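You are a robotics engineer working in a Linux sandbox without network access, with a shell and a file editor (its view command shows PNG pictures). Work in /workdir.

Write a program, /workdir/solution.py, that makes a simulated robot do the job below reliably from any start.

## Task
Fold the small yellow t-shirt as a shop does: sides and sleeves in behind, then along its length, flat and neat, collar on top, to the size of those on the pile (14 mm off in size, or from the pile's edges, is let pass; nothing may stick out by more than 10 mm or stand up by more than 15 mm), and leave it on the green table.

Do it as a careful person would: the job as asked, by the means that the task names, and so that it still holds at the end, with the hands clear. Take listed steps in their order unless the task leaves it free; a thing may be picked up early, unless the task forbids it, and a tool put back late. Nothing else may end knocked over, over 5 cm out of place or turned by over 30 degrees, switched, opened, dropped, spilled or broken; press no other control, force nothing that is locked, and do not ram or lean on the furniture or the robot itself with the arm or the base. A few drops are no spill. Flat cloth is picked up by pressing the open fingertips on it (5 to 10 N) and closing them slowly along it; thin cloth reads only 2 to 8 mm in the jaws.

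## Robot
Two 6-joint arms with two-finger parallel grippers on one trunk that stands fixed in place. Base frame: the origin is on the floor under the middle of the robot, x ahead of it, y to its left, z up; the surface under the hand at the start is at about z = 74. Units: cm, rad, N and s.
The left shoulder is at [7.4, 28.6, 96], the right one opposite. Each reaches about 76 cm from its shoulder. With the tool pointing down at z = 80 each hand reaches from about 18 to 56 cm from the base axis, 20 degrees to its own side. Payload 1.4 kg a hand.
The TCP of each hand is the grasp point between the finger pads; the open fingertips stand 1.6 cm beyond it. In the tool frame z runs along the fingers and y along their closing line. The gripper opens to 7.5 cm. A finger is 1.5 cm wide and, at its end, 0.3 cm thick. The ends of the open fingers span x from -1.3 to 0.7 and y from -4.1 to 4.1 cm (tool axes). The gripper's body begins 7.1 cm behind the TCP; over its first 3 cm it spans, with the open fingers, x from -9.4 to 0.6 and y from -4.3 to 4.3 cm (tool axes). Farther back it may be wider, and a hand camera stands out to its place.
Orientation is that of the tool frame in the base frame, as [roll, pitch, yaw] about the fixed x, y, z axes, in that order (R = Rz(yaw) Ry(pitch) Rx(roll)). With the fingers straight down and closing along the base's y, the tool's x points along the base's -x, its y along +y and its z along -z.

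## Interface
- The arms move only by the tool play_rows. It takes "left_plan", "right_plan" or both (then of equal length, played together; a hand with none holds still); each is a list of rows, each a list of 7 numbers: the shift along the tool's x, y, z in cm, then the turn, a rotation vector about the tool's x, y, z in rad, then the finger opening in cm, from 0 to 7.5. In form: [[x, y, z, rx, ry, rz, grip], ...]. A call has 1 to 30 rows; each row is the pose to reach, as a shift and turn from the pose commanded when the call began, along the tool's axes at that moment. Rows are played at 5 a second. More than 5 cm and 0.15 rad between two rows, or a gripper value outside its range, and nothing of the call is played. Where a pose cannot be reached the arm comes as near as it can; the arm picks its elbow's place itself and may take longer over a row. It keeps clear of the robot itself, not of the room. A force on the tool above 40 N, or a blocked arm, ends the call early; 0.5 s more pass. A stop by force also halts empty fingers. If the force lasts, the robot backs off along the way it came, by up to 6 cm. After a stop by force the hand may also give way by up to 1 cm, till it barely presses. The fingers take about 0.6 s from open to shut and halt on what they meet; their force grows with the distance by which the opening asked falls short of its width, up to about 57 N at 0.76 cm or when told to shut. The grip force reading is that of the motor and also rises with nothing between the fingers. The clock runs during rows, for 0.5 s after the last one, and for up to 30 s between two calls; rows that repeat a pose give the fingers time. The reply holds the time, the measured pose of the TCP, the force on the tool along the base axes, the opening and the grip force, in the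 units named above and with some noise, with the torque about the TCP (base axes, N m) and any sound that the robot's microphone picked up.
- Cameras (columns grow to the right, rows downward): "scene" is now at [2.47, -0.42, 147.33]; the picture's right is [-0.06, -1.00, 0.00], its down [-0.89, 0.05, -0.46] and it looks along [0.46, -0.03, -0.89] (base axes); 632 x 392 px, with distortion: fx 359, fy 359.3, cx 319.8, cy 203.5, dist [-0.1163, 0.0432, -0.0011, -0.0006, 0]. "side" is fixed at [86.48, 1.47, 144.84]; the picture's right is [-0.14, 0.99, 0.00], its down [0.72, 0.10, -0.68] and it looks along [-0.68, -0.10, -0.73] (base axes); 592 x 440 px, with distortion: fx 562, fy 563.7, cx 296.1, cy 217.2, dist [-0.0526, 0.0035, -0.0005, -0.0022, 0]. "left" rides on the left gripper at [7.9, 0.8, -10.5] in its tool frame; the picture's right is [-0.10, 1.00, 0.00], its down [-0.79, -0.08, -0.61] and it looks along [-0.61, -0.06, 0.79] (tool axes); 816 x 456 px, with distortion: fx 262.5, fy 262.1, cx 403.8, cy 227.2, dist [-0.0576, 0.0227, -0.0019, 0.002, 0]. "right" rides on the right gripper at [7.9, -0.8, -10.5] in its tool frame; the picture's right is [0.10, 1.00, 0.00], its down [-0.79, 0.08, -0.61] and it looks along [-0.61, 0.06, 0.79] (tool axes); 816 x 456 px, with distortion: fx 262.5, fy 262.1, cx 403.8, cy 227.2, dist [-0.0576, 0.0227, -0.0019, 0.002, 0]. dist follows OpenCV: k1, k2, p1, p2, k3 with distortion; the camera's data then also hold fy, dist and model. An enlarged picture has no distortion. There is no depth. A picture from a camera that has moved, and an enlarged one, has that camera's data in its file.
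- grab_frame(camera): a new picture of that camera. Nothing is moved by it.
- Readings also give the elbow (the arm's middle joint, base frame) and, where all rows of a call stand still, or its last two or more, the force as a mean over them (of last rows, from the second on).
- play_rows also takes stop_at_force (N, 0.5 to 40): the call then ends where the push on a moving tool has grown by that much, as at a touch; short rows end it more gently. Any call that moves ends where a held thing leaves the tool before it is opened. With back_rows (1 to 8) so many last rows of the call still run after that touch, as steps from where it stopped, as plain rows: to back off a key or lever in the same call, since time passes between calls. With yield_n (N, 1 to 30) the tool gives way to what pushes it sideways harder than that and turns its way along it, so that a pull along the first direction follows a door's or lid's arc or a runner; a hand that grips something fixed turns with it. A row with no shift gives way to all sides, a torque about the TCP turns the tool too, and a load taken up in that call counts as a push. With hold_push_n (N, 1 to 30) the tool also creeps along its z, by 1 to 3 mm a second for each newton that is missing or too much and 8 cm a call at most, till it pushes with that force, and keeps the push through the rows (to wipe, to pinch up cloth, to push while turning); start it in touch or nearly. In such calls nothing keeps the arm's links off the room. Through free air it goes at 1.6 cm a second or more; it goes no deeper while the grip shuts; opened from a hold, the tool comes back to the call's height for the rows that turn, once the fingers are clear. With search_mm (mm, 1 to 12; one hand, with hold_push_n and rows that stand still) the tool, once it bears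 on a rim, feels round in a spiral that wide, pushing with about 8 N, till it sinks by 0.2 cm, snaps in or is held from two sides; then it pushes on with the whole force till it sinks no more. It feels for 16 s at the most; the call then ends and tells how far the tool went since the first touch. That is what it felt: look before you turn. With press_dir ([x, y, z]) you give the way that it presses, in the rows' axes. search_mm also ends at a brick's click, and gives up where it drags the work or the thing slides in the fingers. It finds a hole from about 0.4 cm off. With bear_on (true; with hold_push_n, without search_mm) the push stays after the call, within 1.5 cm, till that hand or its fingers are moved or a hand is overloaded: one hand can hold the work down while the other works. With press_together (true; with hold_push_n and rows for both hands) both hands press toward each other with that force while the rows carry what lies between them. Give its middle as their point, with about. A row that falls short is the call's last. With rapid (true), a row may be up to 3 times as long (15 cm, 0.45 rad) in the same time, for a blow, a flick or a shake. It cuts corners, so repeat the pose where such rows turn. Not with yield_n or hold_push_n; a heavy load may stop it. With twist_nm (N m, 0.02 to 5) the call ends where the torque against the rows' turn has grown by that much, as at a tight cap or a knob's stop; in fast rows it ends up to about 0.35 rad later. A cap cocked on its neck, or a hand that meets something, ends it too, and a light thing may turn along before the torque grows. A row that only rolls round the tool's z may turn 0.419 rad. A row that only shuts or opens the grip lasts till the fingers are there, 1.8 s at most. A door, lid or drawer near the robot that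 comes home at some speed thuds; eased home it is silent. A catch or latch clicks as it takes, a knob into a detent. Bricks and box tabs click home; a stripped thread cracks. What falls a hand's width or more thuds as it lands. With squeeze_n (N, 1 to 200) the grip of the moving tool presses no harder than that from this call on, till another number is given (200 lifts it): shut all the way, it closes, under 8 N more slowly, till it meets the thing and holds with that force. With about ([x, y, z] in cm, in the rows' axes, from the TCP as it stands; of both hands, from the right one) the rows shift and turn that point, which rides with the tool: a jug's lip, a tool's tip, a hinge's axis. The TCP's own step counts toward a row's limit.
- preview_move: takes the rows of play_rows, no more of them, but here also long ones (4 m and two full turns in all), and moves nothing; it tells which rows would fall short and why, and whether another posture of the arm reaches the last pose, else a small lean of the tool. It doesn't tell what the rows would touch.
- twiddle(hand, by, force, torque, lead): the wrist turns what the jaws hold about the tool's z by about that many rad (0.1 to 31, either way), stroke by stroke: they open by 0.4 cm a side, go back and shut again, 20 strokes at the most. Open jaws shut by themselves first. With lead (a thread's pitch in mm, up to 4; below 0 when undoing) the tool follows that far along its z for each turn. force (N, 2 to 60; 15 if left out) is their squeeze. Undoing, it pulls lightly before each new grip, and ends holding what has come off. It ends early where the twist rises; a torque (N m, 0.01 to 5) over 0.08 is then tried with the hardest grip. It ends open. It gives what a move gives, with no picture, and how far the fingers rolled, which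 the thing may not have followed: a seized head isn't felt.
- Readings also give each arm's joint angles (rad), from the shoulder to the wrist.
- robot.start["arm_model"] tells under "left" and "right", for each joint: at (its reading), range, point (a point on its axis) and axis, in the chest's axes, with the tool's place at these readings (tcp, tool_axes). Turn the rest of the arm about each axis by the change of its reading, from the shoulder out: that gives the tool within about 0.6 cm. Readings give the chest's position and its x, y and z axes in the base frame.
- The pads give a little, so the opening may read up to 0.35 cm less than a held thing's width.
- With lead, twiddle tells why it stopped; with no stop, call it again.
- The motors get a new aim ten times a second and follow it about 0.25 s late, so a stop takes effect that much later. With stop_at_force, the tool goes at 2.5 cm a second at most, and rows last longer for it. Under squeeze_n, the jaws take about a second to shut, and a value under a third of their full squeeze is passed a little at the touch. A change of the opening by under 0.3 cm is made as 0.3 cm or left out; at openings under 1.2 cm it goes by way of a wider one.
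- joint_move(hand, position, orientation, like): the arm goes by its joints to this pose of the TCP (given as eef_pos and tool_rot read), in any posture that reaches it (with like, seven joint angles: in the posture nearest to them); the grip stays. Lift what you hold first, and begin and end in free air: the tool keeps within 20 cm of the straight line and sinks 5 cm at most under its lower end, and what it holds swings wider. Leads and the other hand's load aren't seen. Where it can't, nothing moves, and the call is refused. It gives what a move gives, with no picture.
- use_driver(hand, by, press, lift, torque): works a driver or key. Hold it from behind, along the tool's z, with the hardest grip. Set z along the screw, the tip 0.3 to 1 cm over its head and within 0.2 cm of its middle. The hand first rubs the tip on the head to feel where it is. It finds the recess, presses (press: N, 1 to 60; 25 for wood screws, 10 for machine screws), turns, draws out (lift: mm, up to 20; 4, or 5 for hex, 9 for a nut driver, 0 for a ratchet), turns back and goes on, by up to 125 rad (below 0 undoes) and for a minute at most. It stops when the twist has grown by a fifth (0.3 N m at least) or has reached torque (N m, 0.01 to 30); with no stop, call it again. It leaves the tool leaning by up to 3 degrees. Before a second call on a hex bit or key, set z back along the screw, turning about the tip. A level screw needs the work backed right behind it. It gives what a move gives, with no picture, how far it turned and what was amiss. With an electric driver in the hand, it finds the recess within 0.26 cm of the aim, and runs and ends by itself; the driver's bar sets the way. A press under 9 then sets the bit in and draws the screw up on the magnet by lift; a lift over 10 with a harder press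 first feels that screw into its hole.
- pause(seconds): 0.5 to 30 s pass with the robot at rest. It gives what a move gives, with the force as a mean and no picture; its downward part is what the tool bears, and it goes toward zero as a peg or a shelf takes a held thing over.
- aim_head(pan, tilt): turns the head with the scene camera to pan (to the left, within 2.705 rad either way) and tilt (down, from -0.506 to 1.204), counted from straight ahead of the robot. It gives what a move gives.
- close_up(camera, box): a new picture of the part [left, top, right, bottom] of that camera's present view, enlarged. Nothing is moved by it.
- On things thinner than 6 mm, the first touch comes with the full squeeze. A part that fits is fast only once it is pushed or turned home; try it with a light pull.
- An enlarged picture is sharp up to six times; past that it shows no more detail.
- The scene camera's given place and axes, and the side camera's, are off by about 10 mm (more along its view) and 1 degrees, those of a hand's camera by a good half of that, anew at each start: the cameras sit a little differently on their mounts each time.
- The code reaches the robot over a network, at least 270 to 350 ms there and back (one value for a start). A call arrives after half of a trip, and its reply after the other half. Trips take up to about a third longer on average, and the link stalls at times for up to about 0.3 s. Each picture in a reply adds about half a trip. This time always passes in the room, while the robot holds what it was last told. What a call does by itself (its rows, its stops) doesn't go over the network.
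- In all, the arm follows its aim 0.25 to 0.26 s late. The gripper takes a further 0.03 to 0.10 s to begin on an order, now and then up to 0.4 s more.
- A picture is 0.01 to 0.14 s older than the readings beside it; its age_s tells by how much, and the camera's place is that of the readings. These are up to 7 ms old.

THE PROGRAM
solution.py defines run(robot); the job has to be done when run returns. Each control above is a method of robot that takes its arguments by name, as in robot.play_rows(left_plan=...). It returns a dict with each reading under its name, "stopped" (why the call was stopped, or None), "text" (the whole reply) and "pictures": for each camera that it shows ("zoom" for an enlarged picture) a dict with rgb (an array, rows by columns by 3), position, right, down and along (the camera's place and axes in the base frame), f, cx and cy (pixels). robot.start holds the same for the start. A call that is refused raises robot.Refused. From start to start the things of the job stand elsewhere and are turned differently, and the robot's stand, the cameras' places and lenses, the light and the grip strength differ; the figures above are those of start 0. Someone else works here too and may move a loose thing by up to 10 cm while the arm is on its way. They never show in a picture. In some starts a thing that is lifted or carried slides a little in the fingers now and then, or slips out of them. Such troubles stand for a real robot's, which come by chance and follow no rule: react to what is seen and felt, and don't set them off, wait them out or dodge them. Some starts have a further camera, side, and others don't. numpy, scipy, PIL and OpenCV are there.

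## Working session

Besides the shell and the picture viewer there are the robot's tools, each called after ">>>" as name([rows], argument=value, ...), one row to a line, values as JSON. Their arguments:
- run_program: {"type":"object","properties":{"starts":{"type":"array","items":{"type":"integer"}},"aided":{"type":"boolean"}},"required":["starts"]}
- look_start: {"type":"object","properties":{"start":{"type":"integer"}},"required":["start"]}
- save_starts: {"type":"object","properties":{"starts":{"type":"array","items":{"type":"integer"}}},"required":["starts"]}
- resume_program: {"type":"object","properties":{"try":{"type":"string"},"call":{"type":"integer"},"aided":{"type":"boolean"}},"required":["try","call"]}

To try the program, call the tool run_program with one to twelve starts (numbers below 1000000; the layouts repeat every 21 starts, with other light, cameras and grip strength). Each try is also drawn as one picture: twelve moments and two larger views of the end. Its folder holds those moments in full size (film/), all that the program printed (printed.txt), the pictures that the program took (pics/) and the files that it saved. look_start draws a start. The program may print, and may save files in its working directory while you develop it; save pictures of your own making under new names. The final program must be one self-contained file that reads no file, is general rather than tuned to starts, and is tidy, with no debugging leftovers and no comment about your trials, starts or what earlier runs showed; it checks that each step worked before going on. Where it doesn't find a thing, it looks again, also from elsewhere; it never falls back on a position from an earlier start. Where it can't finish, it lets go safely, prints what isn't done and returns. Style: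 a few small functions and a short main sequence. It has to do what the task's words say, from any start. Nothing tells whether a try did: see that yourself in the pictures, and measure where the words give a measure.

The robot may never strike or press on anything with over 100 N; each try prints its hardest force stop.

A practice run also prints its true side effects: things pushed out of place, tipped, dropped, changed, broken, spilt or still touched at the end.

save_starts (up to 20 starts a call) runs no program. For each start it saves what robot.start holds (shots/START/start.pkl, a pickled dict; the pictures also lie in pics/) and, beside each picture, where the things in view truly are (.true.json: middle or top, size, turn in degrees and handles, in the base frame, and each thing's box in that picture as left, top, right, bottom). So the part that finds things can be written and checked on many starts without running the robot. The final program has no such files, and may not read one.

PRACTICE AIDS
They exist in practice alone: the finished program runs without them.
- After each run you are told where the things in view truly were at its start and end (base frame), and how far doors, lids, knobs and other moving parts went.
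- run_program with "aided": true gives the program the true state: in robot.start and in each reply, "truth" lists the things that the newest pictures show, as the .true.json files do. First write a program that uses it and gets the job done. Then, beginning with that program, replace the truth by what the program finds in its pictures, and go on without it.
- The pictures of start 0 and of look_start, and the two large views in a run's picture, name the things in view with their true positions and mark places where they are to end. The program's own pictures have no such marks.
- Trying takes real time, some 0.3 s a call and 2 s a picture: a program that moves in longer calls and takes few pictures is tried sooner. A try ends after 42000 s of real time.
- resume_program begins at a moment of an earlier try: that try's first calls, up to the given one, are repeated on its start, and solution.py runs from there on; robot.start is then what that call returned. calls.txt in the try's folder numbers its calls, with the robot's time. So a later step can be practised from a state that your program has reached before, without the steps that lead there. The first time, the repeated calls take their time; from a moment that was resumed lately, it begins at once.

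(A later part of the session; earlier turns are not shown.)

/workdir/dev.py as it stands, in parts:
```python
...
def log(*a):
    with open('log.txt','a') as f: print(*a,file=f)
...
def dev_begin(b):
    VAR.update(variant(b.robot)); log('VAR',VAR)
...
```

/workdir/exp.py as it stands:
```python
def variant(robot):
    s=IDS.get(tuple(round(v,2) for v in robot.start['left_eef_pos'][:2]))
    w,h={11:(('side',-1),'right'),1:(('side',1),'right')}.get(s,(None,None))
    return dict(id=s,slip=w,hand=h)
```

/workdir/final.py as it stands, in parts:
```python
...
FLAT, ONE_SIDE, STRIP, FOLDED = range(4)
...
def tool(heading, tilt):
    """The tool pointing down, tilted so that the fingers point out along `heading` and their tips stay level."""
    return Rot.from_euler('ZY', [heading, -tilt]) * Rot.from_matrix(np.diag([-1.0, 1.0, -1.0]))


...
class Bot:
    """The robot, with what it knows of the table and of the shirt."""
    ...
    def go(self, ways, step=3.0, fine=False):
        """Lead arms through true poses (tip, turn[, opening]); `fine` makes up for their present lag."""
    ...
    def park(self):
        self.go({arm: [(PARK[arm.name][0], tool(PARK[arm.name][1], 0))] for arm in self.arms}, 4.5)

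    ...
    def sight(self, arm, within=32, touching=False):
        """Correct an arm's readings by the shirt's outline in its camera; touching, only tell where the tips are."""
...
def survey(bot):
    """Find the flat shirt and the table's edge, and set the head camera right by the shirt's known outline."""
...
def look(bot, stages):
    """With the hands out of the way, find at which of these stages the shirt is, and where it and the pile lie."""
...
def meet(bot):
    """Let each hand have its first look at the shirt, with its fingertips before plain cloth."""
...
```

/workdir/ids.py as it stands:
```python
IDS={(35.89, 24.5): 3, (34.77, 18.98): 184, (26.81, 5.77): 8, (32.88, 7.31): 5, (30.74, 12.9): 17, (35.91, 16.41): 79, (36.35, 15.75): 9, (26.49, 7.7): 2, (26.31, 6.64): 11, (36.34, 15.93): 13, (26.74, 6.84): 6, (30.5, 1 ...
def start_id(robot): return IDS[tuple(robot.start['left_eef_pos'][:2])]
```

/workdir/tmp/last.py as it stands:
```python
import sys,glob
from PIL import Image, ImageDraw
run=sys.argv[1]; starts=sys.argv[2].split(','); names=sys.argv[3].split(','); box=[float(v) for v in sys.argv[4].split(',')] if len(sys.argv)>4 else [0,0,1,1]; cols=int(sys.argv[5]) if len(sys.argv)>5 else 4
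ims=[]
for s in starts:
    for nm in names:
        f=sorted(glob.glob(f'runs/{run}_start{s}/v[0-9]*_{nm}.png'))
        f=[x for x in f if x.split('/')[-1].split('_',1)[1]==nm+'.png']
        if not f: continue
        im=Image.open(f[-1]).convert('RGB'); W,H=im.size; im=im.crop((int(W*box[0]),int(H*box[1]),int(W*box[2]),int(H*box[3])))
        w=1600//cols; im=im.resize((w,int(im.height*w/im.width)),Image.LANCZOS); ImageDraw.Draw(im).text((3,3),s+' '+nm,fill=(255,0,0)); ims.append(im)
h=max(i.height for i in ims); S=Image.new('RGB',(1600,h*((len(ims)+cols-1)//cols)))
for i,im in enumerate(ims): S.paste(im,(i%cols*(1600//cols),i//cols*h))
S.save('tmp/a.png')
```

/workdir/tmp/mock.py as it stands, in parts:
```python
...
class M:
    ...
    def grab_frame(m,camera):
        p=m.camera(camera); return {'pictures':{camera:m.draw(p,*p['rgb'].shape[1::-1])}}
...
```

View /workdir/tmp/a.png

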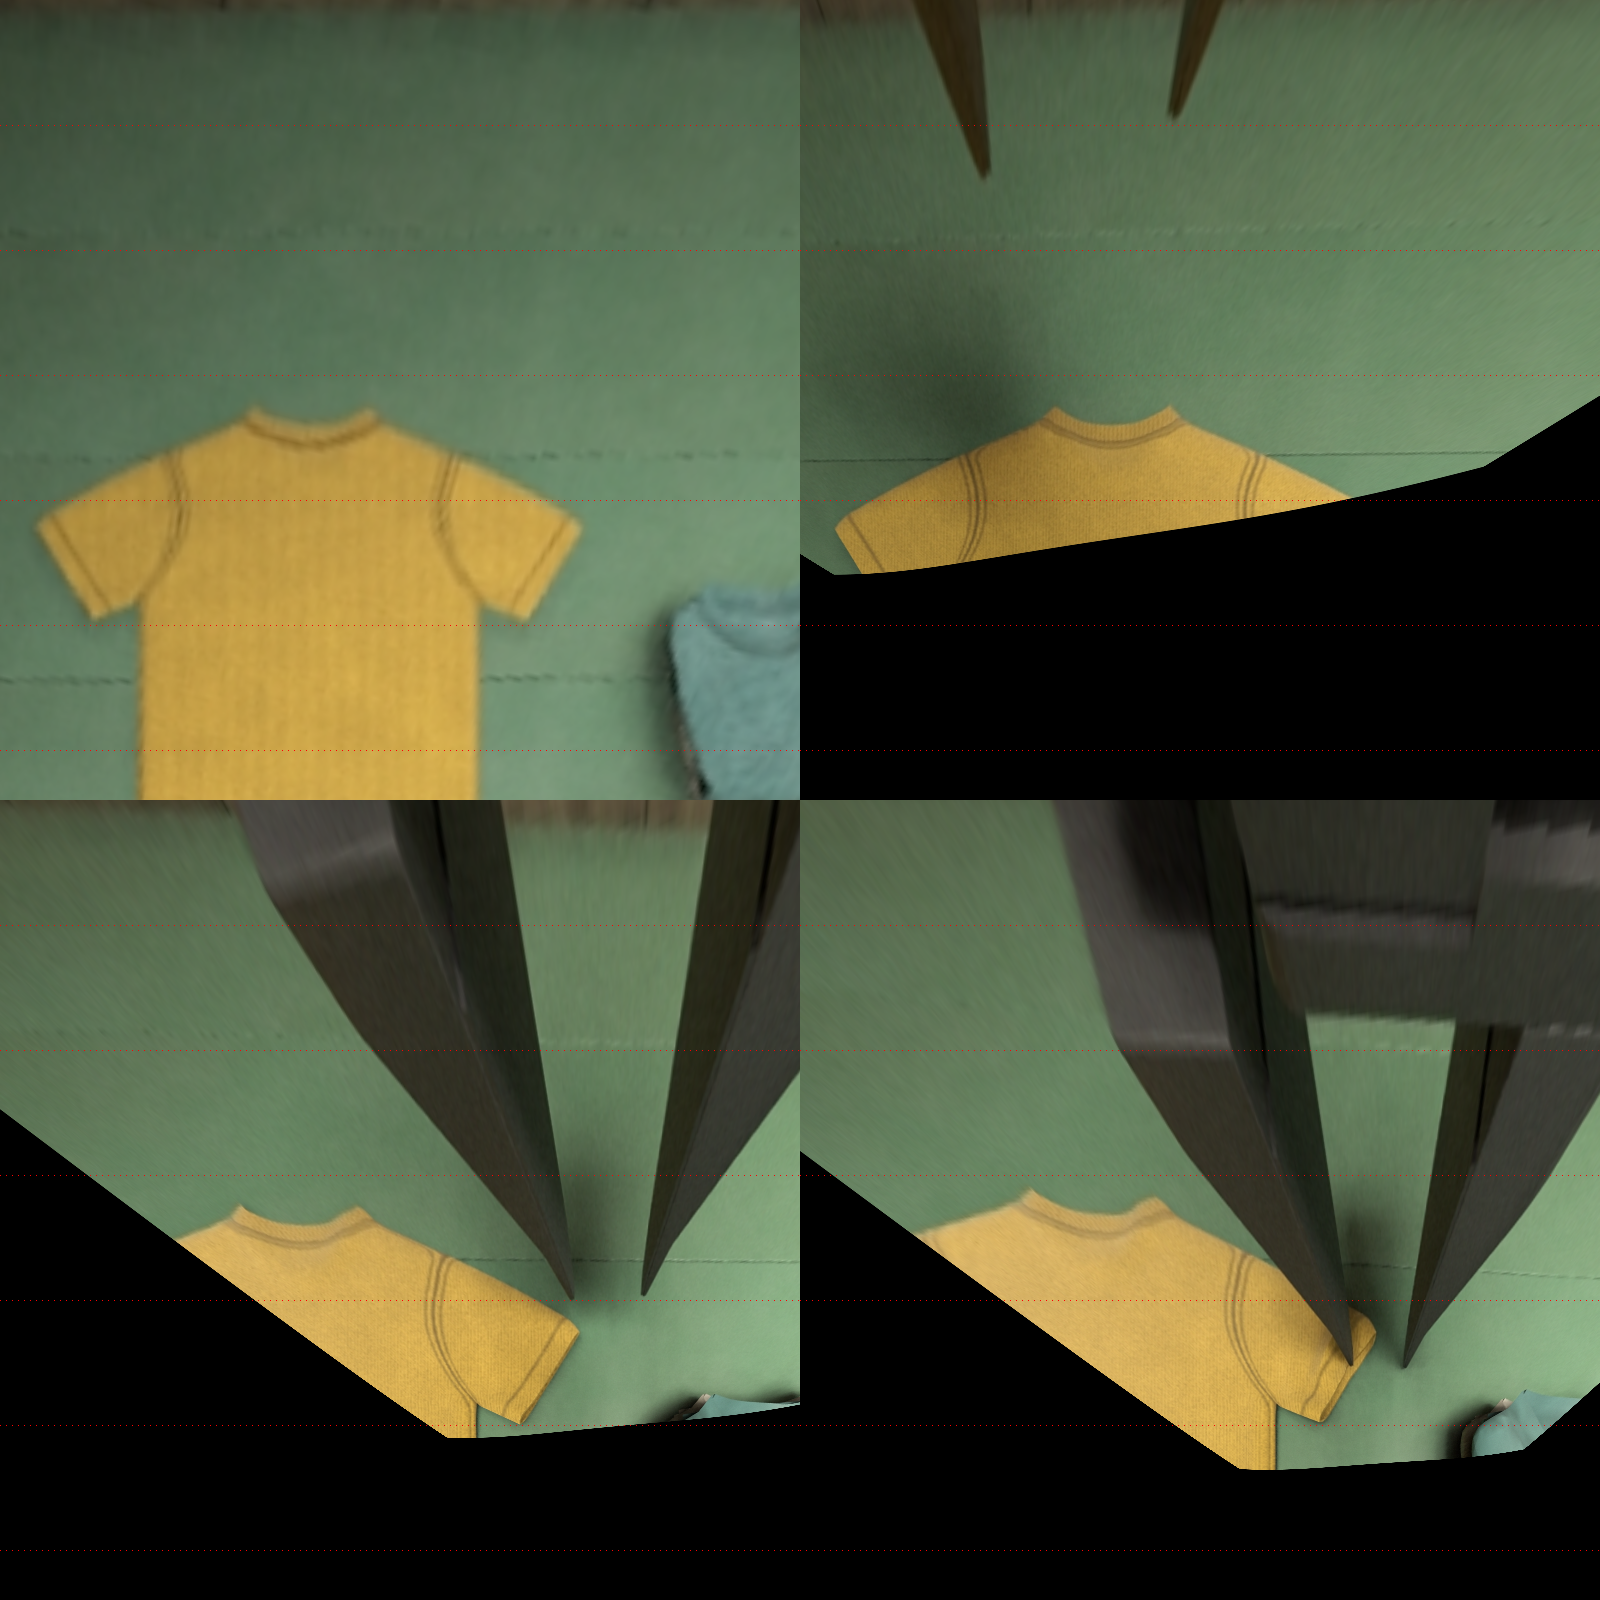

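```bash
cd /workdir && python3 tmp/last.py 023 1047,1030,1032,1036 H0,H0_side,S0,S0_side 0.15,0.08,0.9,0.75 4; grep -h "truth H0\|truth S0" runs/023_start10*/log.txt | sed -E "s/.*truth (..).*'top_z': ([0-9.]+).*/\1 \2/" | tr '\n' ' '
```

```text
H0 76.1 S0 76.4 H0 76.6 S0 76.6 H0 76.9 S0 77.1 H0 76.4 S0 76.3 H0 76.5 S0 76.6 H0 77.3 S0 77.8 H0 76.9 S0 76.5 H0 76.6 S0 77.2 H0 76.7 S0 76.8 H0 79.3 S0 78.4 
```

View /workdir/tmp/a.png

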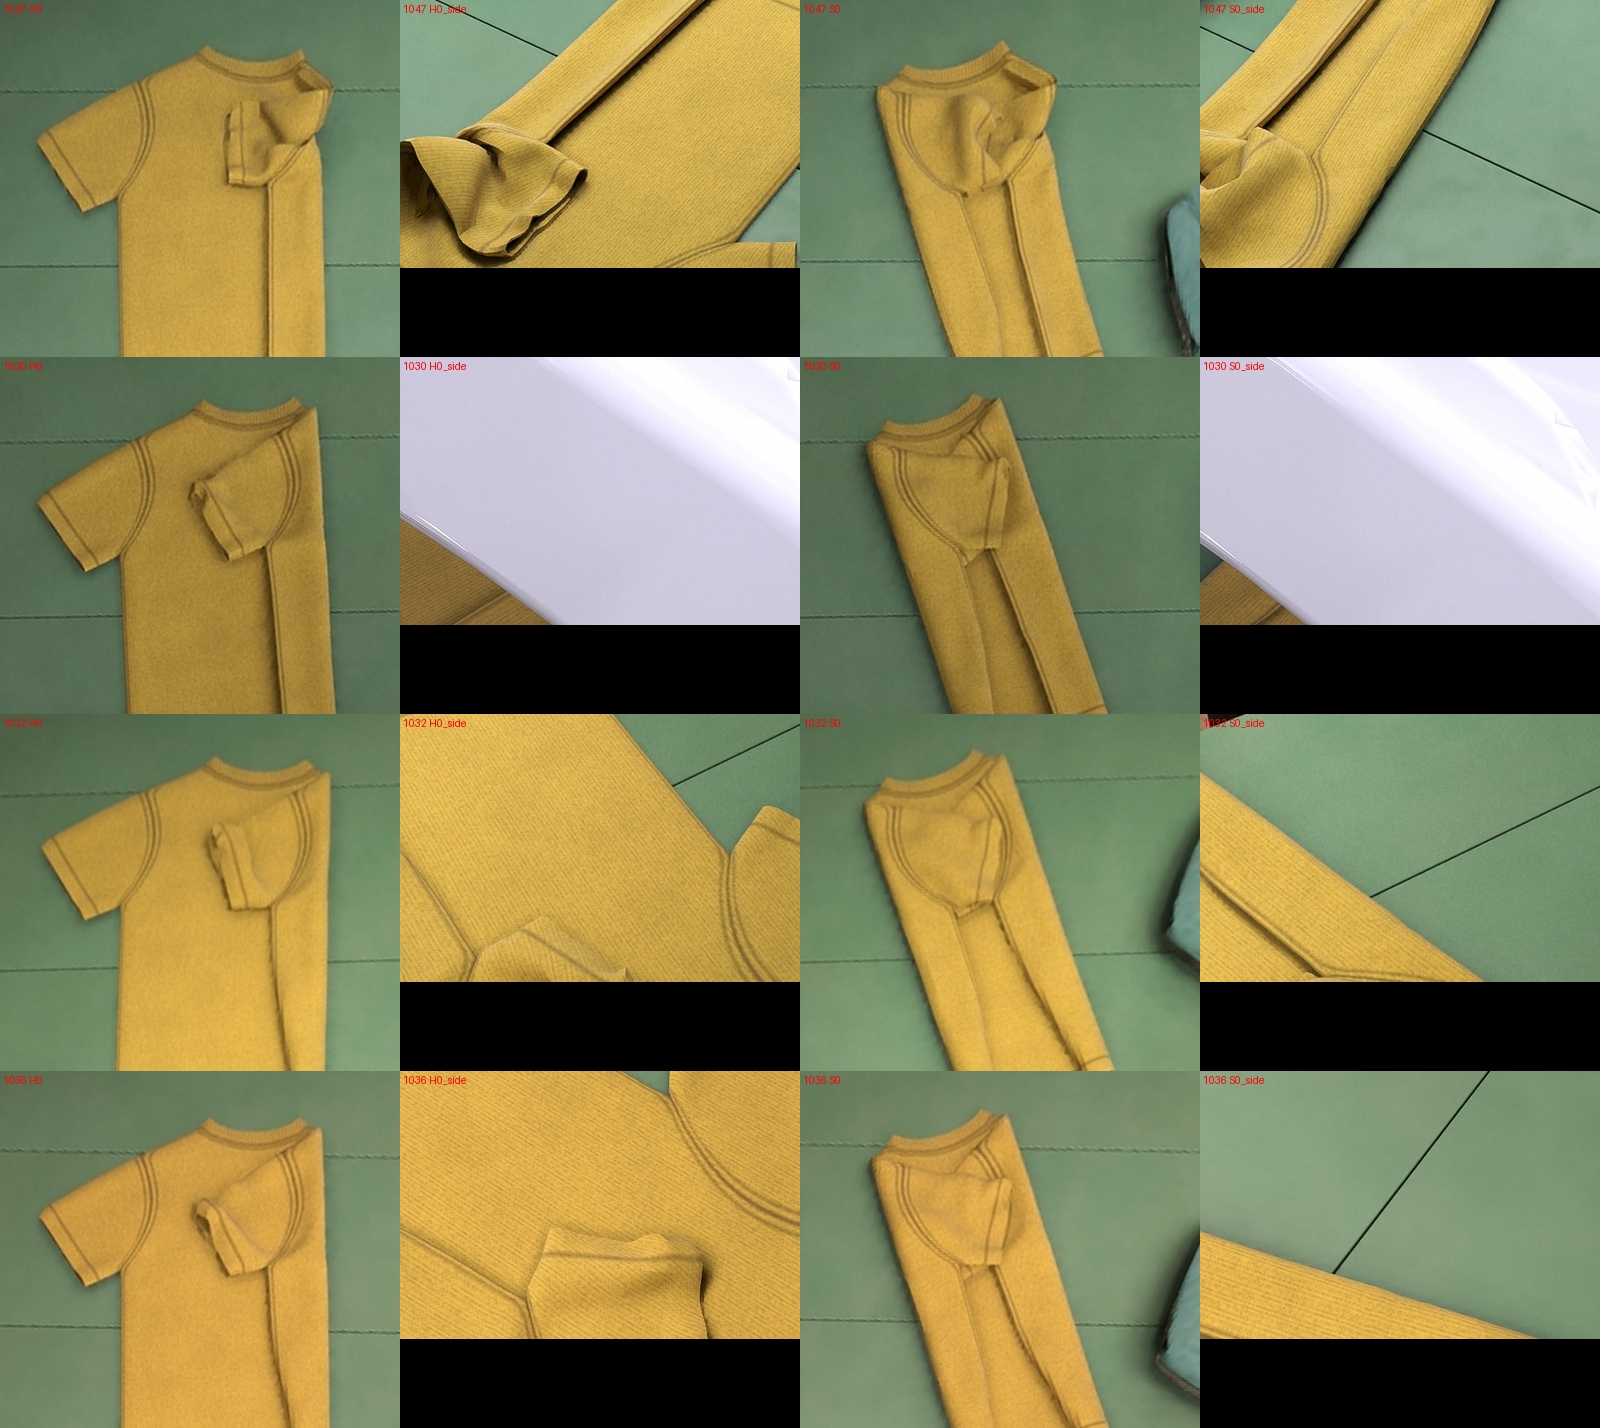

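```bash
cd /workdir
cat > tmp/probe.py <<'EOF'

def run(robot):
    bot = Bot(robot); dev_begin(bot)
    survey(bot); look(bot,[FLAT]); meet(bot)
    arm, shirt = bot.right, bot.shirt
    a0 = 56.5 - shirt(0,0)[0]
    def P(da,s,h,lean,tilt=0.5): return shirt(a0+da,s,h), Rot.from_rotvec(-shirt.u*lean)*tool(shirt.heading,tilt), 4.0
    def S(name):
        log('PROBE',name)
        try: bot.sight(arm)
        except Upset as u: log('UPSET',u)
    bot.go({arm:[P(0,4.6,9,.27)]},4.5); S('landing')
    for name,p in (('out',P(2,4.6,9,.27)),('back',P(0,4.6,9,.27)),('in',P(-2,4.6,9,.27)),('back',P(0,4.6,9,.27)),('down',P(0,4.6,6,.27)),('up',P(0,4.6,9,.27))):
        bot.go({arm:[p]},1.0,fine=True); S(name)
    bot.go({arm:[P(0,-21,8,0,.2),P(0,-21,4,0,.2)]},4); S('pick')
    bot.go({arm:[P(0,-21,2.2,0,.2)]},1,fine=True); S('picklow')
    bot.go({arm:[P(-.5,-16,6,.03,.4),P(-1,-9,9,.06,.6)]},3); S('arc')
    bot.go({arm:[P(-2,-2,7.5,.1,.6),P(-1.7,1.5,5.5,.13,.55)]},3); S('arcend')
    bot.go({arm:[P(.2,2,4.5,.135)]},1.5,fine=True); S('held')
    for k in (1.5,2.8):
        bot.go({arm:[P(k,2+k*.35,4.5,.135)]},1,fine=True); S('pull')
    bot.go({arm:[P(2.8,3,3,.45)]},1,fine=True); S('release')
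    bot.go({arm:[P(2.8,3,10,.45)]},2)
    bot.park()
EOF
cat final.py dev.py ids.py exp.py tmp/probe.py > solution.py && python3 -m py_compile solution.py
```

```text
(no output)
```

>>> run_program(starts=[18,1047,16,3,17,14], aided=true)

```text
start 18: the program ran to its end; ended at 54 s after 44 calls; force stops 0; side effects: none; picture: runs/024_start18/film.png
truly, at the start (base frame, cm): green table top [64.0, -15.0, 74.0], turned -90.0 degrees; small yellow t-shirt middle [53.3, -7.4, 74.2], its own corners (two of the hem, then the upper outer ends) [[34.7, -20.3, 74.2], [35.5, 6.6, 74.5], [62.7, 13.2, 74.3], [61.4, -28.6, 74.3]], the middle of its top edge [69.3, -7.9, 74.2], 100% lying open
truly, at the end (base frame, cm): green table top [64.0, -15.0, 74.0], turned -90.0 degrees; small yellow t-shirt middle [53.3, -7.4, 74.2], its own corners (two of the hem, then the upper outer ends) [[34.7, -20.3, 74.2], [35.5, 6.6, 74.5], [62.7, 13.2, 74.3], [61.4, -28.6, 74.3]], the middle of its top edge [69.3, -7.9, 74.2], 100% lying open; folded teal t-shirt middle [43.8, -46.0, 77.0], turned -85.0 degrees; folded white t-shirt middle [44.9, -46.5, 75.0], turned -87.0 degrees

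start 1047: the program ran to its end; ended at 60 s after 44 calls; force stops 0; side effects: none; picture: runs/024_start1047/film.png
truly, at the start (base frame, cm): green table top [64.0, -15.0, 74.0], turned -90.0 degrees; small yellow t-shirt middle [53.3, -7.4, 74.2], its own corners (two of the hem, then the upper outer ends) [[34.7, -20.3, 74.2], [35.5, 6.6, 74.5], [62.7, 13.2, 74.3], [61.4, -28.6, 74.3]], the middle of its top edge [69.3, -7.9, 74.2], 100% lying open; folded teal t-shirt middle [43.8, -46.0, 77.0], turned -85.0 degrees; folded white t-shirt middle [44.9, -46.5, 75.0], turned -87.0 degrees
truly, at the end (base frame, cm): green table top [64.0, -15.0, 74.0], turned -90.0 degrees; small yellow t-shirt middle [53.2, -7.4, 74.2], its own corners (two of the hem, then the upper outer ends) [[34.7, -20.3, 74.2], [35.5, 6.6, 74.4], [62.7, 13.2, 74.3], [60.9, -28.4, 74.2]], the middle of its top edge [69.3, -7.9, 74.2], 100% lying open; folded teal t-shirt middle [43.8, -46.0, 77.0], turned -85.0 degrees; folded white t-shirt middle [44.9, -46.5, 75.0], turned -87.0 degrees

start 16: the program ran to its end; ended at 55 s after 44 calls; force stops 0; side effects: none; picture: runs/024_start16/film.png
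truly, at the start (base frame, cm): green table top [64.0, -20.0, 74.0], turned -90.0 degrees; small yellow t-shirt middle [50.0, -11.8, 74.2], its own corners (two of the hem, then the upper outer ends) [[31.6, -25.1, 74.2], [31.9, 1.9, 74.5], [59.0, 9.0, 74.3], [58.5, -32.8, 74.3]], the middle of its top edge [66.0, -12.0, 74.2], 100% lying open
truly, at the end (base frame, cm): green table top [64.0, -20.0, 74.0], turned -90.0 degrees; small yellow t-shirt middle [50.0, -11.8, 74.2], its own corners (two of the hem, then the upper outer ends) [[31.6, -25.1, 74.2], [31.9, 1.9, 74.5], [59.0, 9.0, 74.3], [58.5, -32.8, 74.3]], the middle of its top edge [66.0, -12.0, 74.2], 100% lying open; folded teal t-shirt middle [49.3, -50.8, 77.0], turned -101.0 degrees; folded white t-shirt middle [49.9, -52.6, 75.0], turned -104.0 degrees

start 3: the program ran to its end; ended at 56 s after 44 calls; force stops 0; side effects: none; picture: runs/024_start3/film.png
truly, at the start (base frame, cm): green table top [64.0, -20.0, 74.0], turned -90.0 degrees; small yellow t-shirt middle [52.7, -7.8, 74.2], its own corners (two of the hem, then the upper outer ends) [[33.0, -19.0, 74.2], [36.2, 7.7, 74.5], [63.9, 11.9, 74.3], [58.9, -29.7, 74.3]], the middle of its top edge [68.6, -9.8, 74.2], 100% lying open
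truly, at the end (base frame, cm): green table top [64.0, -20.0, 74.0], turned -90.0 degrees; small yellow t-shirt middle [52.7, -7.8, 74.2], its own corners (two of the hem, then the upper outer ends) [[33.0, -19.0, 74.2], [36.2, 7.7, 74.5], [63.9, 11.9, 74.3], [58.9, -29.7, 74.3]], the middle of its top edge [68.6, -9.8, 74.2], 100% lying open; folded teal t-shirt middle [50.2, -47.1, 77.0], turned -120.0 degrees; folded white t-shirt middle [50.5, -48.2, 75.0], turned -123.0 degrees

start 17: the program ran to its end; ended at 53 s after 44 calls; force stops 0; side effects: none; picture: runs/024_start17/film.png
truly, at the start (base frame, cm): green table top [64.0, -20.0, 74.0], turned -90.0 degrees; small yellow t-shirt middle [56.2, -8.6, 74.2], its own corners (two of the hem, then the upper outer ends) [[37.4, -21.3, 74.2], [38.6, 5.6, 74.5], [65.8, 11.9, 74.3], [64.0, -29.9, 74.3]], the middle of its top edge [72.2, -9.3, 74.2], 100% lying open; folded teal t-shirt middle [42.1, -50.4, 77.0], turned -87.0 degrees
truly, at the end (base frame, cm): green table top [64.0, -20.0, 74.0], turned -90.0 degrees; small yellow t-shirt middle [56.2, -8.6, 74.2], its own corners (two of the hem, then the upper outer ends) [[37.4, -21.3, 74.2], [38.6, 5.6, 74.5], [65.8, 11.9, 74.3], [64.0, -29.9, 74.3]], the middle of its top edge [72.2, -9.3, 74.2], 100% lying open; folded teal t-shirt middle [42.1, -50.4, 77.0], turned -87.0 degrees; folded white t-shirt middle [43.1, -51.1, 75.0], turned -90.0 degrees

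start 14: the program ran to its end; ended at 52 s after 44 calls; force stops 0; side effects: none; picture: runs/024_start14/film.png
truly, at the start (base frame, cm): green table top [64.0, -15.0, 74.0], turned -90.0 degrees; small yellow t-shirt middle [57.0, -6.2, 74.2], its own corners (two of the hem, then the upper outer ends) [[37.3, -17.5, 74.2], [40.5, 9.3, 74.5], [68.1, 13.5, 74.3], [63.2, -28.0, 74.3]], the middle of its top edge [72.9, -8.1, 74.2], 100% lying open; folded teal t-shirt middle [45.5, -41.8, 77.0], turned -121.0 degrees; folded white t-shirt middle [45.7, -42.8, 75.0], turned -124.0 degrees
truly, at the end (base frame, cm): green table top [64.0, -15.0, 74.0], turned -90.0 degrees; small yellow t-shirt middle [57.0, -6.2, 74.2], its own corners (two of the hem, then the upper outer ends) [[37.3, -17.5, 74.2], [40.5, 9.3, 74.5], [68.1, 13.5, 74.3], [63.2, -28.0, 74.3]], the middle of its top edge [72.9, -8.1, 74.2], 100% lying open; folded teal t-shirt middle [45.5, -41.8, 77.0], turned -121.0 degrees; folded white t-shirt middle [45.7, -42.8, 75.0], turned -124.0 degrees
```

```bash
cd /workdir; for s in 18 1047 16 3 17 14; do echo == $s; awk '/PROBE/{n=$2; getline; sub(/ *sight right */,""); print n, $0}' runs/024_start$s/log.txt | sed -E 's/ +/ /g' | cut -c1-120; done | head -100
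```

```text
== 18
landing at [56.39 -5.33 84.59] off [-3.57 -1.04 1.46] turn [ 3.1 -5.6 -1.1] q 1.0 n 697
out at [57.58 -5.07 82.86] off [-4.3 -1.5 1.25] turn [ 3.6 -5.6 -0.2] q 1.0 n 777
back at [57.53 -5.35 82.83] off [-4.12 -1.73 1.24] turn [ 3.7 -5.8 -0.3] q 1.0 n 787
in at [54.55 -4.88 81.56] off [-4.05 -1.27 0.79] turn [ 3.1 -6.1 -1.2] q 1.0 n 892
back at [55.82 -4.89 82.84] off [-4.35 -1.13 0.93] turn [ 3. -6.1 -0.9] q 1.0 n 877
down at [56.94 -5.03 82.37] off [-4.36 -1.38 1.22] turn [ 3.5 -6. -0.6] q 1.0 n 798
up at [56.84 -5.04 82.21] off [-4.36 -1.38 1.17] turn [ 3.4 -6. -0.6] q 1.0 n 805
pick at [ 57.64 -31.59 78.65] off [-2.23 -2.25 1.97] turn [ 0.9 -9.3 -1.1] q 0.98 n 605
picklow at [ 55.1 -30.79 75.73] off [-3.99 -2.23 0.41] turn [ 0.3 -6.9 -1.4] q 0.91 n 676
arc at [ 53.26 -18.81 80.16] off [-5.47 -2.23 -0.78] turn [ 0.9 -3.3 -1.3] q 0.99 n 793
arcend at [56.28 -7.55 82.15] off [-4.08 -1.45 0.99] turn [ 2.9 -6.2 -1.3] q 0.99 n 982
held at [56.59 -6.88 78.58] off [-4.12 -0.83 1.03] turn [ 2.2 -6.9 -1.9] q 0.99 n 1022
pull at [57.9 -7.2 78.06] off [-4.19 -0.8 1.09] turn [ 2.1 -6.9 -2. ] q 0.98 n 934
pull at [58.89 -6.84 78.65] off [-4.43 -0.91 1.27] turn [ 2. -6.6 -2.1] q 0.98 n 893
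release at [61.4 -6.59 77.09] off [-2.86 -0.73 1.19] turn [ 1.8 -2.5 -0.6] q 0.75 n 683
== 1047
landing at [56.62 -4.74 84.53] off [-1.07 -0.85 1.62] turn [ 3.9 -7.1 -0.7] q 1.0 n 815
out at [57.77 -4.52 82.68] off [-1.71 -0.96 1.03] turn [ 3.4 -6.7 -0.5] q 1.0 n 918
back at [57.05 -5.25 82.34] off [-1.63 -0.96 0.94] turn [ 3.4 -6.7 -0.5] q 0.99 n 898
in at [54.57 -5.82 81.6 ] off [-1.48 -1.12 0.79] turn [ 3.4 -6.5 -0.8] q 0.96 n 942
back at [56.26 -4.64 83.45] off [-1.58 -0.92 1. ] turn [ 3.4 -6.5 -0.6] q 1.0 n 833
down at [56.6 -4.64 81.64] off [-1.59 -0.81 0.87] turn [ 3.3 -6.9 -0.7] q 0.98 n 902
up at [56.69 -5.07 81.74] off [-1.67 -0.85 0.84] turn [ 3.3 -6.9 -0.7] q 0.99 n 909
pick at [ 57.6 -31.85 79.64] off [ 0.47 -2.2 1.79] turn [ 1.1 -9. -1.1] q 0.99 n 646
picklow at [ 54.78 -31.01 74.59] off [-1.33 -2.16 0.08] turn [ 0.2 -7.6 -2.3] q 0.85 n 615
arc at [ 53.41 -18.41 81.51] off [-2.4 -2. 0.19] turn [ 1.1 -4.3 -1.5] q 0.98 n 877
arcend at [57.2 -6.89 81.78] off [-0.04 -0.69 2.43] turn [ 4.2 -7.6 -0.4] q 1.0 n 925
held at [55.37 -7.91 77.84] off [-1.51 -1.28 0.93] turn [ 2.9 -6. -0.9] q 0.88 n 1192
pull at [57.47 -7.19 78.26] off [-1.8 -1.23 1.1 ] turn [ 2.8 -6.1 -1. ] q 0.95 n 1012
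pull at [59.25 -6.69 78.09] off [-1.82 -1.09 1.24] turn [ 2.6 -6.6 -1.2] q 0.93 n 1049
release at [59.1 -7.7 77.53] off [-2.18 -1.93 1.66] turn [ 2.7 -4.9 -1.1] q 0.65 n 873
== 16
landing at [57.03 -9.71 83. ] off [-0.82 -2.7 -0.43] turn [-3. 2.3 2.9] q 1.0 n 914
out at [58.05 -8.85 83.12] off [-1.11 -2.43 -0.36] turn [-3.3 2.1 2.7] q 1.0 n 870
back at [56.96 -9.33 82.58] off [-0.97 -2.43 -0.48] turn [-3.2 2. 2.8] q 1.0 n 908
in at [54.27 -9.56 81.74] off [-0.89 -2.52 -0.57] turn [-3.2 1.9 2.7] q 1.0 n 837
back at [56.45 -8.46 84.76] off [-1.04 -2.36 -0.35] turn [-3.2 2.1 2.8] q 1.0 n 806
down at [56.81 -9.18 80.18] off [-0.93 -2.3 -0.45] turn [-3.2 2. 2.9] q 1.0 n 966
up at [56.35 -9.65 81.69] off [-0.86 -2.26 -0.2 ] turn [-3. 2.1 3. ] q 1.0 n 917
pick at [ 56.19 -34.87 78.72] off [-1.04 -2.13 -0.2 ] turn [-0.1 1.7 3.2] q 0.99 n 519
picklow at [ 56.2 -34.94 76.57] off [-1.02 -2.18 -0.2 ] turn [0. 1.8 3.2] q 0.97 n 548
arc at [ 55.12 -23.42 81.98] off [-1.13 -2.45 -0.59] turn [-2.1 1.7 3.5] q 1.0 n 625
arcend at [ 55.31 -12.36 80.02] off [-0.73 -2.43 -0.44] turn [-3.2 1.8 2.6] q 0.98 n 1027
held at [ 56.66 -11.12 78.57] off [-0.79 -1.99 -0.49] turn [-3.3 1.3 2.7] q 1.0 n 1031
pull at [ 58.01 -11.54 78.59] off [-0.8 -2.03 -0.45] turn [-3.1 1.5 2.9] q 1.0 n 944
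pull at [ 59.23 -11.02 78.68] off [-1.02 -2.13 -0.37] turn [-3.2 1.6 2.7] q 1.0 n 907
release at [ 59.74 -11.65 76.97] off [-0.7 -2.79 -0.38] turn [-3. 2.3 2.9] q 0.96 n 701
== 3
landing at [56.92 -3.78 82.65] off [ 2.11 -0.6 -0.89] turn [ 1.8 1. -3.3] q 1.0 n 879
out at [58.71 -2.5 82.7 ] off [ 1.98 -0.22 -1.07] turn [ 1.8 0.8 -2.9] q 1.0 n 782
back at [57.19 -3.76 81.83] off [ 2. -0.59 -1.01] turn [ 1.8 1.1 -3. ] q 1.0 n 912
in at [54.7 -3.5 82.79] off [ 2. -0.78 -0.9 ] turn [ 1.7 1.2 -3.2] q 1.0 n 803
back at [56.52 -2.67 83.66] off [ 1.87 -0.45 -0.87] turn [ 2. 1.1 -2.8] q 1.0 n 844
down at [57.06 -3.19 80.89] off [ 1.99 -0.43 -0.87] turn [ 1.9 1. -2.9] q 0.98 n 892
up at [56.59 -3.6 81.08] off [ 1.92 -0.47 -0.94] turn [ 1.8 1.2 -2.9] q 1.0 n 881
pick at [ 54.81 -28.5 79.88] off [ 2.06 0.07 -0.21] turn [ 2.6 1.4 -4.3] q 1.0 n 521
picklow at [ 53.98 -28.6 76.07] off [ 2.01 0.16 -0.16] turn [ 2.3 1. -4.6] q 0.99 n 550
arc at [ 53.92 -17.33 81.65] off [ 1.72 -0.23 -0.56] turn [ 2.6 1.8 -3.6] q 0.98 n 868
arcend at [55.33 -6.51 79.71] off [ 2.03 -0.66 -0.67] turn [ 2.1 1.7 -3.2] q 0.97 n 955
held at [56.55 -5.58 78.59] off [ 1.96 -0.44 -0.64] turn [ 2. 1.7 -3. ] q 0.96 n 1005
pull at [58.25 -5.33 78.54] off [ 1.98 -0.32 -0.71] turn [ 1.9 1.5 -3.1] q 0.96 n 1068
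pull at [59.79 -5.12 78.6 ] off [ 2.03 -0.25 -0.79] turn [ 1.9 1.2 -3.2] q 0.98 n 1125
release at [59.43 -5.53 77.18] off [ 2.03 -0.52 -0.96] turn [ 1.2 0.2 -4.4] q 0.82 n 941
== 17
landing at [58.23 -0.87 84.56] off [ 0.73 1.39 -1.02] turn [-2.7 2. -1.9] q 0.99 n 793
out at [58.4 -0.83 82.85] off [ 0.64 1.62 -0.94] turn [-2.8 2. -1.8] q 1.0 n 845
back at [57.22 -1.61 82.78] off [ 0.74 1.28 -0.88] turn [-2.9 2.1 -1.9] q 1.0 n 824
in at [54.15 -1.22 81.76] off [ 0.67 1.1 -0.78] turn [-3.1 2.2 -1.7] q 0.99 n 777
back at [56.63 -0.21 83.79] off [ 0.44 1.51 -1.12] turn [-2.9 2. -1.6] q 1.0 n 816
down at [56.75 -1.14 80.83] off [ 0.52 1.54 -0.84] turn [-2.9 2.2 -1.5] q 0.98 n 844
up at [56.65 -1.24 82.28] off [ 0.57 1.56 -0.78] turn [-2.9 2.1 -1.6] q 1.0 n 810
pick at [ 55.22 -25.55 78.87] off [ 0.31 2.9 -0.62] turn [-0.4 3.7 -2.6] q 1.0 n 383
picklow at [ 55.68 -25.98 75.83] off [ 0.32 3.04 -0.73] turn [ 0.7 3.8 -2.7] q 0.99 n 384
arc at [ 54.87 -15.88 81.78] off [ 0.41 2.04 -1.18] turn [-1. 3.1 -2. ] q 1.0 n 557
arcend at [55.23 -4.66 80.42] off [ 0.84 1.5 -0.81] turn [-2.5 2.8 -1.9] q 1.0 n 851
held at [56.66 -3.25 78.74] off [ 0.71 1.75 -0.75] turn [-2.7 2.9 -1.8] q 0.98 n 925
pull at [58.22 -3.3 78.46] off [ 0.69 1.8 -0.82] turn [-2.6 3. -1.8] q 0.97 n 980
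pull at [59.36 -2.77 78.5 ] off [ 0.63 1.81 -0.83] turn [-2.6 3. -1.6] q 0.96 n 1018
release at [59.38 -3.37 77.09] off [ 0.48 1.24 -0.56] turn [-2.6 2.1 -1.8] q 0.7 n 1040
== 14
landing at [56.81 -2.53 83.05] off [-1.87 -0.58 -0.41] turn [ 1. -0.9 -1.4] q 0.99 n 887
out at [58.83 -1.29 82.54] off [-1.98 -0.15 -0.5 ] turn [ 0.9 -1.3 -1.2] q 0.99 n 842
back at [56.97 -2.71 82.07] off [-2.03 -0.35 -0.47] turn [ 1. -0.9 -1. ] q 0.98 n 955
in at [55.03 -2.5 82.39] off [-1.91 -0.58 -0.44] turn [ 0.9 -0.7 -1.3] q 0.99 n 878
back at [56.62 -1.45 84.43] off [-2.16 -0.31 -0.51] turn [ 1. -1. -1.2] q 1.0 n 796
down at [57.12 -2.04 81.14] off [-2.13 -0.37 -0.27] turn [ 1.1 -0.8 -1. ] q 0.88 n 1131
up at [56.65 -2.4 80.93] off [-2.04 -0.35 -0.43] turn [ 1. -0.7 -1.1] q 0.92 n 1026
pick at [ 53.97 -28.01 79.25] off [-2.09 -0.43 0.01] turn [ 1.3 -0.6 -2.3] q 0.99 n 473
picklow at [ 53.84 -27.78 76.44] off [-2.13 -0.55 0.07] turn [ 1. -1. -2.7] q 0.96 n 502
arc at [ 53.97 -15.73 81.83] off [-2.19 -0.52 -0.08] turn [ 1.2 -0.2 -2.1] q 0.98 n 852
arcend at [55.28 -5.05 80.28] off [-1.87 -0.64 -0.19] turn [ 1. -0.4 -1.7] q 0.98 n 947
held at [56.19 -4.46 78.26] off [-2.1 -0.44 -0.21] turn [ 1. -0.1 -1.6] q 0.92 n 1061
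pull at [58.41 -4.47 78.67] off [-2.07 -0.42 -0.18] turn [ 1. -0.2 -1.6] q 0.94 n 1172
pull at [59.23 -4.14 77.79] off [-2.15 -0.47 -0.26] turn [ 1. -0.2 -1.9] q 0.88 n 1081
release at [59.51 -4.54 77.88] off [-2.19 -0.63 0.15] turn [-0.8 -0.7 -2.1] q 0.75 n 966
```

```bash
cd /workdir && cat > tmp/probe.py <<'EOF'

def run(robot):
    bot = Bot(robot); dev_begin(bot)
    survey(bot); look(bot,[FLAT]); meet(bot)
    arm, shirt = bot.right, bot.shirt
    a0 = 56.5 - shirt(0,0)[0]
    def P(da,s,h,lean,tilt=0.5): return shirt(a0+da,s,h), Rot.from_rotvec(-shirt.u*lean)*tool(shirt.heading,tilt), 4.0
    def S(name,n=1):
        ps=[]
        for k in range(n):
            r=robot.grab_frame(camera='right'); ps.append(r)
        for r in ps:
            log('PROBE',f"{name}@{r.get('t')}")
            bot.grab=lambda c,r=r:r['pictures'][c]
            try: bot.sight(arm)
            except Upset as u: log('UPSET',u)
        del bot.grab
    for rep in range(2):
        bot.park()
        bot.go({arm:[P(0,4.6,9,.27)]},4.5); S('landing',4)
        robot.pause(seconds=3); S('paused')
        bot.go({arm:[P(0,-21,8,0,.2),P(0,-21,4,0,.2)]},4); S('pick',4)
        robot.pause(seconds=3); S('paused')
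        bot.go({arm:[P(-.5,-16,6,.03,.4),P(-1,-9,9,.06,.6)]},3); S('arc',3)
        bot.go({arm:[P(-2,-2,7.5,.1,.6),P(-1.7,1.5,5.5,.13,.55)]},3); S('arcend',3)
    bot.park()
    bot.go({arm:[P(-1,4.6,11,.27)]},4.5); bot.go({arm:[P(0,4.6,9,.27)]},1); S('slowlanding',2)
    bot.go({arm:[P(0,-21,7,0,.2)]},4); bot.go({arm:[P(0,-21,4,0,.2)]},1); S('slowpick',2)
    bot.park()
EOF
cat final.py dev.py ids.py exp.py tmp/probe.py > solution.py && python3 -m py_compile solution.py
```

```text
(no output)
```

>>> run_program(starts=[18,1047], aided=true)

```text
start 18: the program ran to its end; ended at 95 s after 68 calls; force stops 0; side effects: none; picture: runs/025_start18/film.png
truly, at the start (base frame, cm): green table top [64.0, -15.0, 74.0], turned -90.0 degrees; small yellow t-shirt middle [53.3, -7.4, 74.2], its own corners (two of the hem, then the upper outer ends) [[34.7, -20.3, 74.2], [35.5, 6.6, 74.5], [62.7, 13.2, 74.3], [61.4, -28.6, 74.3]], the middle of its top edge [69.3, -7.9, 74.2], 100% lying open
truly, at the end (base frame, cm): green table top [64.0, -15.0, 74.0], turned -90.0 degrees; small yellow t-shirt middle [53.3, -7.4, 74.2], its own corners (two of the hem, then the upper outer ends) [[34.7, -20.3, 74.2], [35.5, 6.6, 74.5], [62.7, 13.2, 74.3], [61.4, -28.6, 74.3]], the middle of its top edge [69.3, -7.9, 74.2], 100% lying open; folded teal t-shirt middle [43.8, -46.0, 77.0], turned -85.0 degrees; folded white t-shirt middle [44.9, -46.5, 75.0], turned -87.0 degrees

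start 1047: the program ran to its end; ended at 102 s after 68 calls; force stops 0; side effects: none; picture: runs/025_start1047/film.png
truly, at the start (base frame, cm): green table top [64.0, -15.0, 74.0], turned -90.0 degrees; small yellow t-shirt middle [53.3, -7.4, 74.2], its own corners (two of the hem, then the upper outer ends) [[34.7, -20.3, 74.2], [35.5, 6.6, 74.5], [62.7, 13.2, 74.3], [61.4, -28.6, 74.3]], the middle of its top edge [69.3, -7.9, 74.2], 100% lying open; folded teal t-shirt middle [43.8, -46.0, 77.0], turned -85.0 degrees; folded white t-shirt middle [44.9, -46.5, 75.0], turned -87.0 degrees
truly, at the end (base frame, cm): green table top [64.0, -15.0, 74.0], turned -90.0 degrees; small yellow t-shirt middle [53.3, -7.4, 74.2], its own corners (two of the hem, then the upper outer ends) [[34.7, -20.3, 74.2], [35.5, 6.6, 74.5], [62.7, 13.2, 74.3], [61.4, -28.6, 74.3]], the middle of its top edge [69.3, -7.9, 74.2], 100% lying open; folded teal t-shirt middle [43.8, -46.0, 77.0], turned -85.0 degrees; folded white t-shirt middle [44.9, -46.5, 75.0], turned -87.0 degrees
```

```bash
cd /workdir; for s in 18 1047; do echo == $s; awk '/PROBE/{n=$2; getline; sub(/ *sight right */,""); print n, $0}' runs/025_start$s/log.txt | sed -E 's/ +/ /g; s/at \[[^]]*\]//' | cut -c1-120; done | head -100
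```

```text
== 18
landing@None  off [-3.59 -1.23 1.55] turn [ 3.3 -6.4 -2.1] q 0.99 n 697
landing@None  off [-4.1 -1.58 0.83] turn [ 2.8 -5.7 -2. ] q 1.0 n 734
landing@None  off [-4.25 -1.78 0.9 ] turn [ 3. -5.8 -2. ] q 1.0 n 734
landing@None  off [-4.26 -1.78 0.9 ] turn [ 3.1 -5.8 -2. ] q 1.0 n 735
paused@None  off [-4.31 -1.77 0.86] turn [ 3. -5.9 -2. ] q 1.0 n 736
pick@None  off [-3.96 -2.6 0.54] turn [ 0.7 -6.5 -1.8] q 0.99 n 648
pick@None  off [-4.1 -2.6 0.39] turn [ 0.7 -6.4 -1.9] q 0.98 n 654
pick@None  off [-4.11 -2.59 0.39] turn [ 0.6 -6.5 -1.9] q 0.98 n 653
pick@None  off [-4.11 -2.58 0.37] turn [ 0.6 -6.6 -1.9] q 0.98 n 654
paused@None  off [-4.13 -2.6 0.34] turn [ 0.7 -6.4 -1.9] q 0.98 n 654
arc@None  off [-6.04 -2.59 -1.34] turn [ 0.8 -2.7 -2.2] q 1.0 n 802
arc@None  off [-4.4 -2.3 0.07] turn [ 1.8 -5.7 -2.1] q 1.0 n 715
arc@None  off [-3.85 -2.15 0.58] turn [ 2. -6.1 -2.2] q 0.99 n 671
arcend@None  off [-3.83 -1.41 0.7 ] turn [ 2.4 -6.3 -2.3] q 1.0 n 940
arcend@None  off [-3.86 -1.36 0.69] turn [ 2.3 -6.4 -2.3] q 0.99 n 941
arcend@None  off [-3.86 -1.38 0.69] turn [ 2.4 -6.4 -2.3] q 1.0 n 941
landing@None  off [-2.12 -0.43 3.57] turn [ 4.8 -8.7 -2.1] q 0.99 n 626
landing@None  off [-3.44 -1.26 1.89] turn [ 3.8 -7. -2.1] q 1.0 n 719
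landing@None  off [-4.22 -1.77 0.67] turn [ 3.1 -6.1 -1.8] q 1.0 n 870
landing@None  off [-4.19 -1.75 0.66] turn [ 3. -6. -1.7] q 1.0 n 870
paused@None  off [-4.17 -1.7 0.62] turn [ 3. -6. -1.7] q 1.0 n 879
pick@None  off [-4.07 -2.52 0.53] turn [ 0.7 -6.4 -1.7] q 0.98 n 645
pick@None  off [-4.35 -2.51 0.24] turn [ 0.6 -6.3 -2. ] q 0.98 n 658
pick@None  off [-4.36 -2.49 0.21] turn [ 0.6 -6.5 -1.9] q 0.98 n 658
pick@None  off [-4.38 -2.5 0.24] turn [ 0.6 -6.4 -1.9] q 0.99 n 655
paused@None  off [-4.37 -2.49 0.18] turn [ 0.7 -6.4 -1.8] q 0.98 n 654
arc@None  off [-4.43 -2.27 0.17] turn [ 1.7 -5.8 -2. ] q 0.99 n 753
arc@None  off [-3.86 -2.11 0.7 ] turn [ 1.9 -6.2 -2. ] q 1.0 n 702
arc@None  off [-3.84 -2.12 0.7 ] turn [ 2. -6.2 -2. ] q 1.0 n 702
arcend@None  off [-3.7 -1.37 1.09] turn [ 2.6 -6.4 -2.2] q 1.0 n 936
arcend@None  off [-3.73 -1.33 1.02] turn [ 2.5 -6.4 -2.2] q 1.0 n 937
arcend@None  off [-3.75 -1.33 1.01] turn [ 2.5 -6.5 -2.3] q 1.0 n 938
slowlanding@None  off [-4.3 -1.41 1.04] turn [ 3. -6.1 -1.8] q 1.0 n 806
slowlanding@None  off [-4.33 -1.48 1.05] turn [ 3.1 -6.1 -1.6] q 1.0 n 806
slowpick@None  off [-4.13 -2.48 0.43] turn [ 0.6 -6.4 -1.6] q 0.98 n 657
slowpick@None  off [-4.14 -2.47 0.4 ] turn [ 0.6 -6.5 -1.7] q 0.98 n 654
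== 1047
landing@None  off [-0.44 -0.57 1.75] turn [ 4.2 -7.6 -0.9] q 1.0 n 824
landing@None  off [-1.26 -1.15 0.76] turn [ 3.3 -6.5 -1.1] q 0.98 n 908
landing@None  off [-1.23 -1.14 0.77] turn [ 3.4 -6.4 -0.9] q 0.98 n 910
landing@None  off [-1.23 -1.12 0.74] turn [ 3.3 -6.5 -1. ] q 0.97 n 909
paused@None  off [-1.25 -1.13 0.76] turn [ 3.3 -6.4 -0.9] q 0.97 n 914
pick@None  off [-0.58 -2.04 0.76] turn [ 0.9 -7. -1.1] q 0.98 n 616
pick@None  off [-0.94 -2.07 0.55] turn [ 0.8 -6.6 -1.1] q 0.98 n 608
pick@None  off [-0.94 -2.03 0.46] turn [ 0.8 -6.7 -1.3] q 0.99 n 609
pick@None  off [-0.94 -2.04 0.46] turn [ 0.8 -6.8 -1.3] q 0.98 n 610
paused@None  off [-0.98 -2.05 0.44] turn [ 0.8 -6.7 -1.3] q 0.98 n 606
arc@None  off [-2.05 -1.91 0.01] turn [ 1.4 -4.3 -1.5] q 0.98 n 901
arc@None  off [-0.62 -1.44 1.33] turn [ 2.2 -6.4 -1.4] q 1.0 n 914
arc@None  off [-0.62 -1.43 1.34] turn [ 2.1 -6.4 -1.4] q 0.99 n 909
arcend@None  off [-0.56 -0.9 1.16] turn [ 3.2 -6.4 -1.2] q 0.99 n 1048
arcend@None  off [-0.58 -0.93 1.18] turn [ 3.2 -6.2 -1. ] q 0.99 n 994
arcend@None  off [-0.58 -0.93 1.17] turn [ 3.2 -6.3 -1.1] q 0.98 n 1053
landing@None  off [ 0.45 -0.13 3.38] turn [ 5.5 -9.2 -0.7] q 1.0 n 758
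landing@None  off [-0.81 -0.9 1.45] turn [ 3.6 -6.9 -1. ] q 1.0 n 838
landing@None  off [-1.02 -1.02 1.03] turn [ 3.3 -6.6 -1.1] q 1.0 n 844
landing@None  off [-1. -1. 1.03] turn [ 3.3 -6.6 -1.1] q 1.0 n 844
paused@None  off [-1.12 -1.04 1.02] turn [ 3.3 -6.7 -1.2] q 1.0 n 843
pick@None  off [-0.64 -2.08 0.58] turn [ 0.9 -6.8 -1.1] q 0.99 n 598
pick@None  off [-0.89 -2.1 0.5 ] turn [ 0.7 -6.7 -1.1] q 0.97 n 600
pick@None  off [-0.88 -2.09 0.5 ] turn [ 0.7 -6.7 -1.1] q 0.99 n 599
pick@None  off [-0.87 -2.07 0.41] turn [ 0.8 -6.8 -1.2] q 0.98 n 601
paused@None  off [-0.91 -2.09 0.37] turn [ 0.8 -6.7 -1.2] q 0.98 n 599
arc@None  off [-1.81 -1.76 0.27] turn [ 1.6 -4.8 -1.5] q 0.97 n 897
arc@None  off [-0.65 -1.4 1.29] turn [ 2.2 -6.4 -1.5] q 0.99 n 918
arc@None  off [-0.66 -1.36 1.31] turn [ 2.1 -6.5 -1.5] q 0.99 n 921
arcend@None  off [-0.56 -0.94 1.27] turn [ 3.2 -6.3 -0.9] q 0.99 n 1006
arcend@None  off [-0.74 -1.09 1.08] turn [ 3.2 -6.1 -0.9] q 0.99 n 1008
arcend@None  off [-0.74 -1.11 1.1 ] turn [ 3.2 -6.1 -1. ] q 0.99 n 1012
slowlanding@None  off [-1.19 -0.71 1.02] turn [ 3.4 -6.8 -0.7] q 0.99 n 826
slowlanding@None  off [-1.15 -0.7 1.03] turn [ 3.4 -6.7 -0.7] q 1.0 n 824
slowpick@None  off [-0.84 -2.21 0.62] turn [ 0.7 -6.9 -1. ] q 0.98 n 613
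slowpick@None  off [-0.86 -2.19 0.57] turn [ 0.6 -6.9 -1.4] q 0.97 n 611
```

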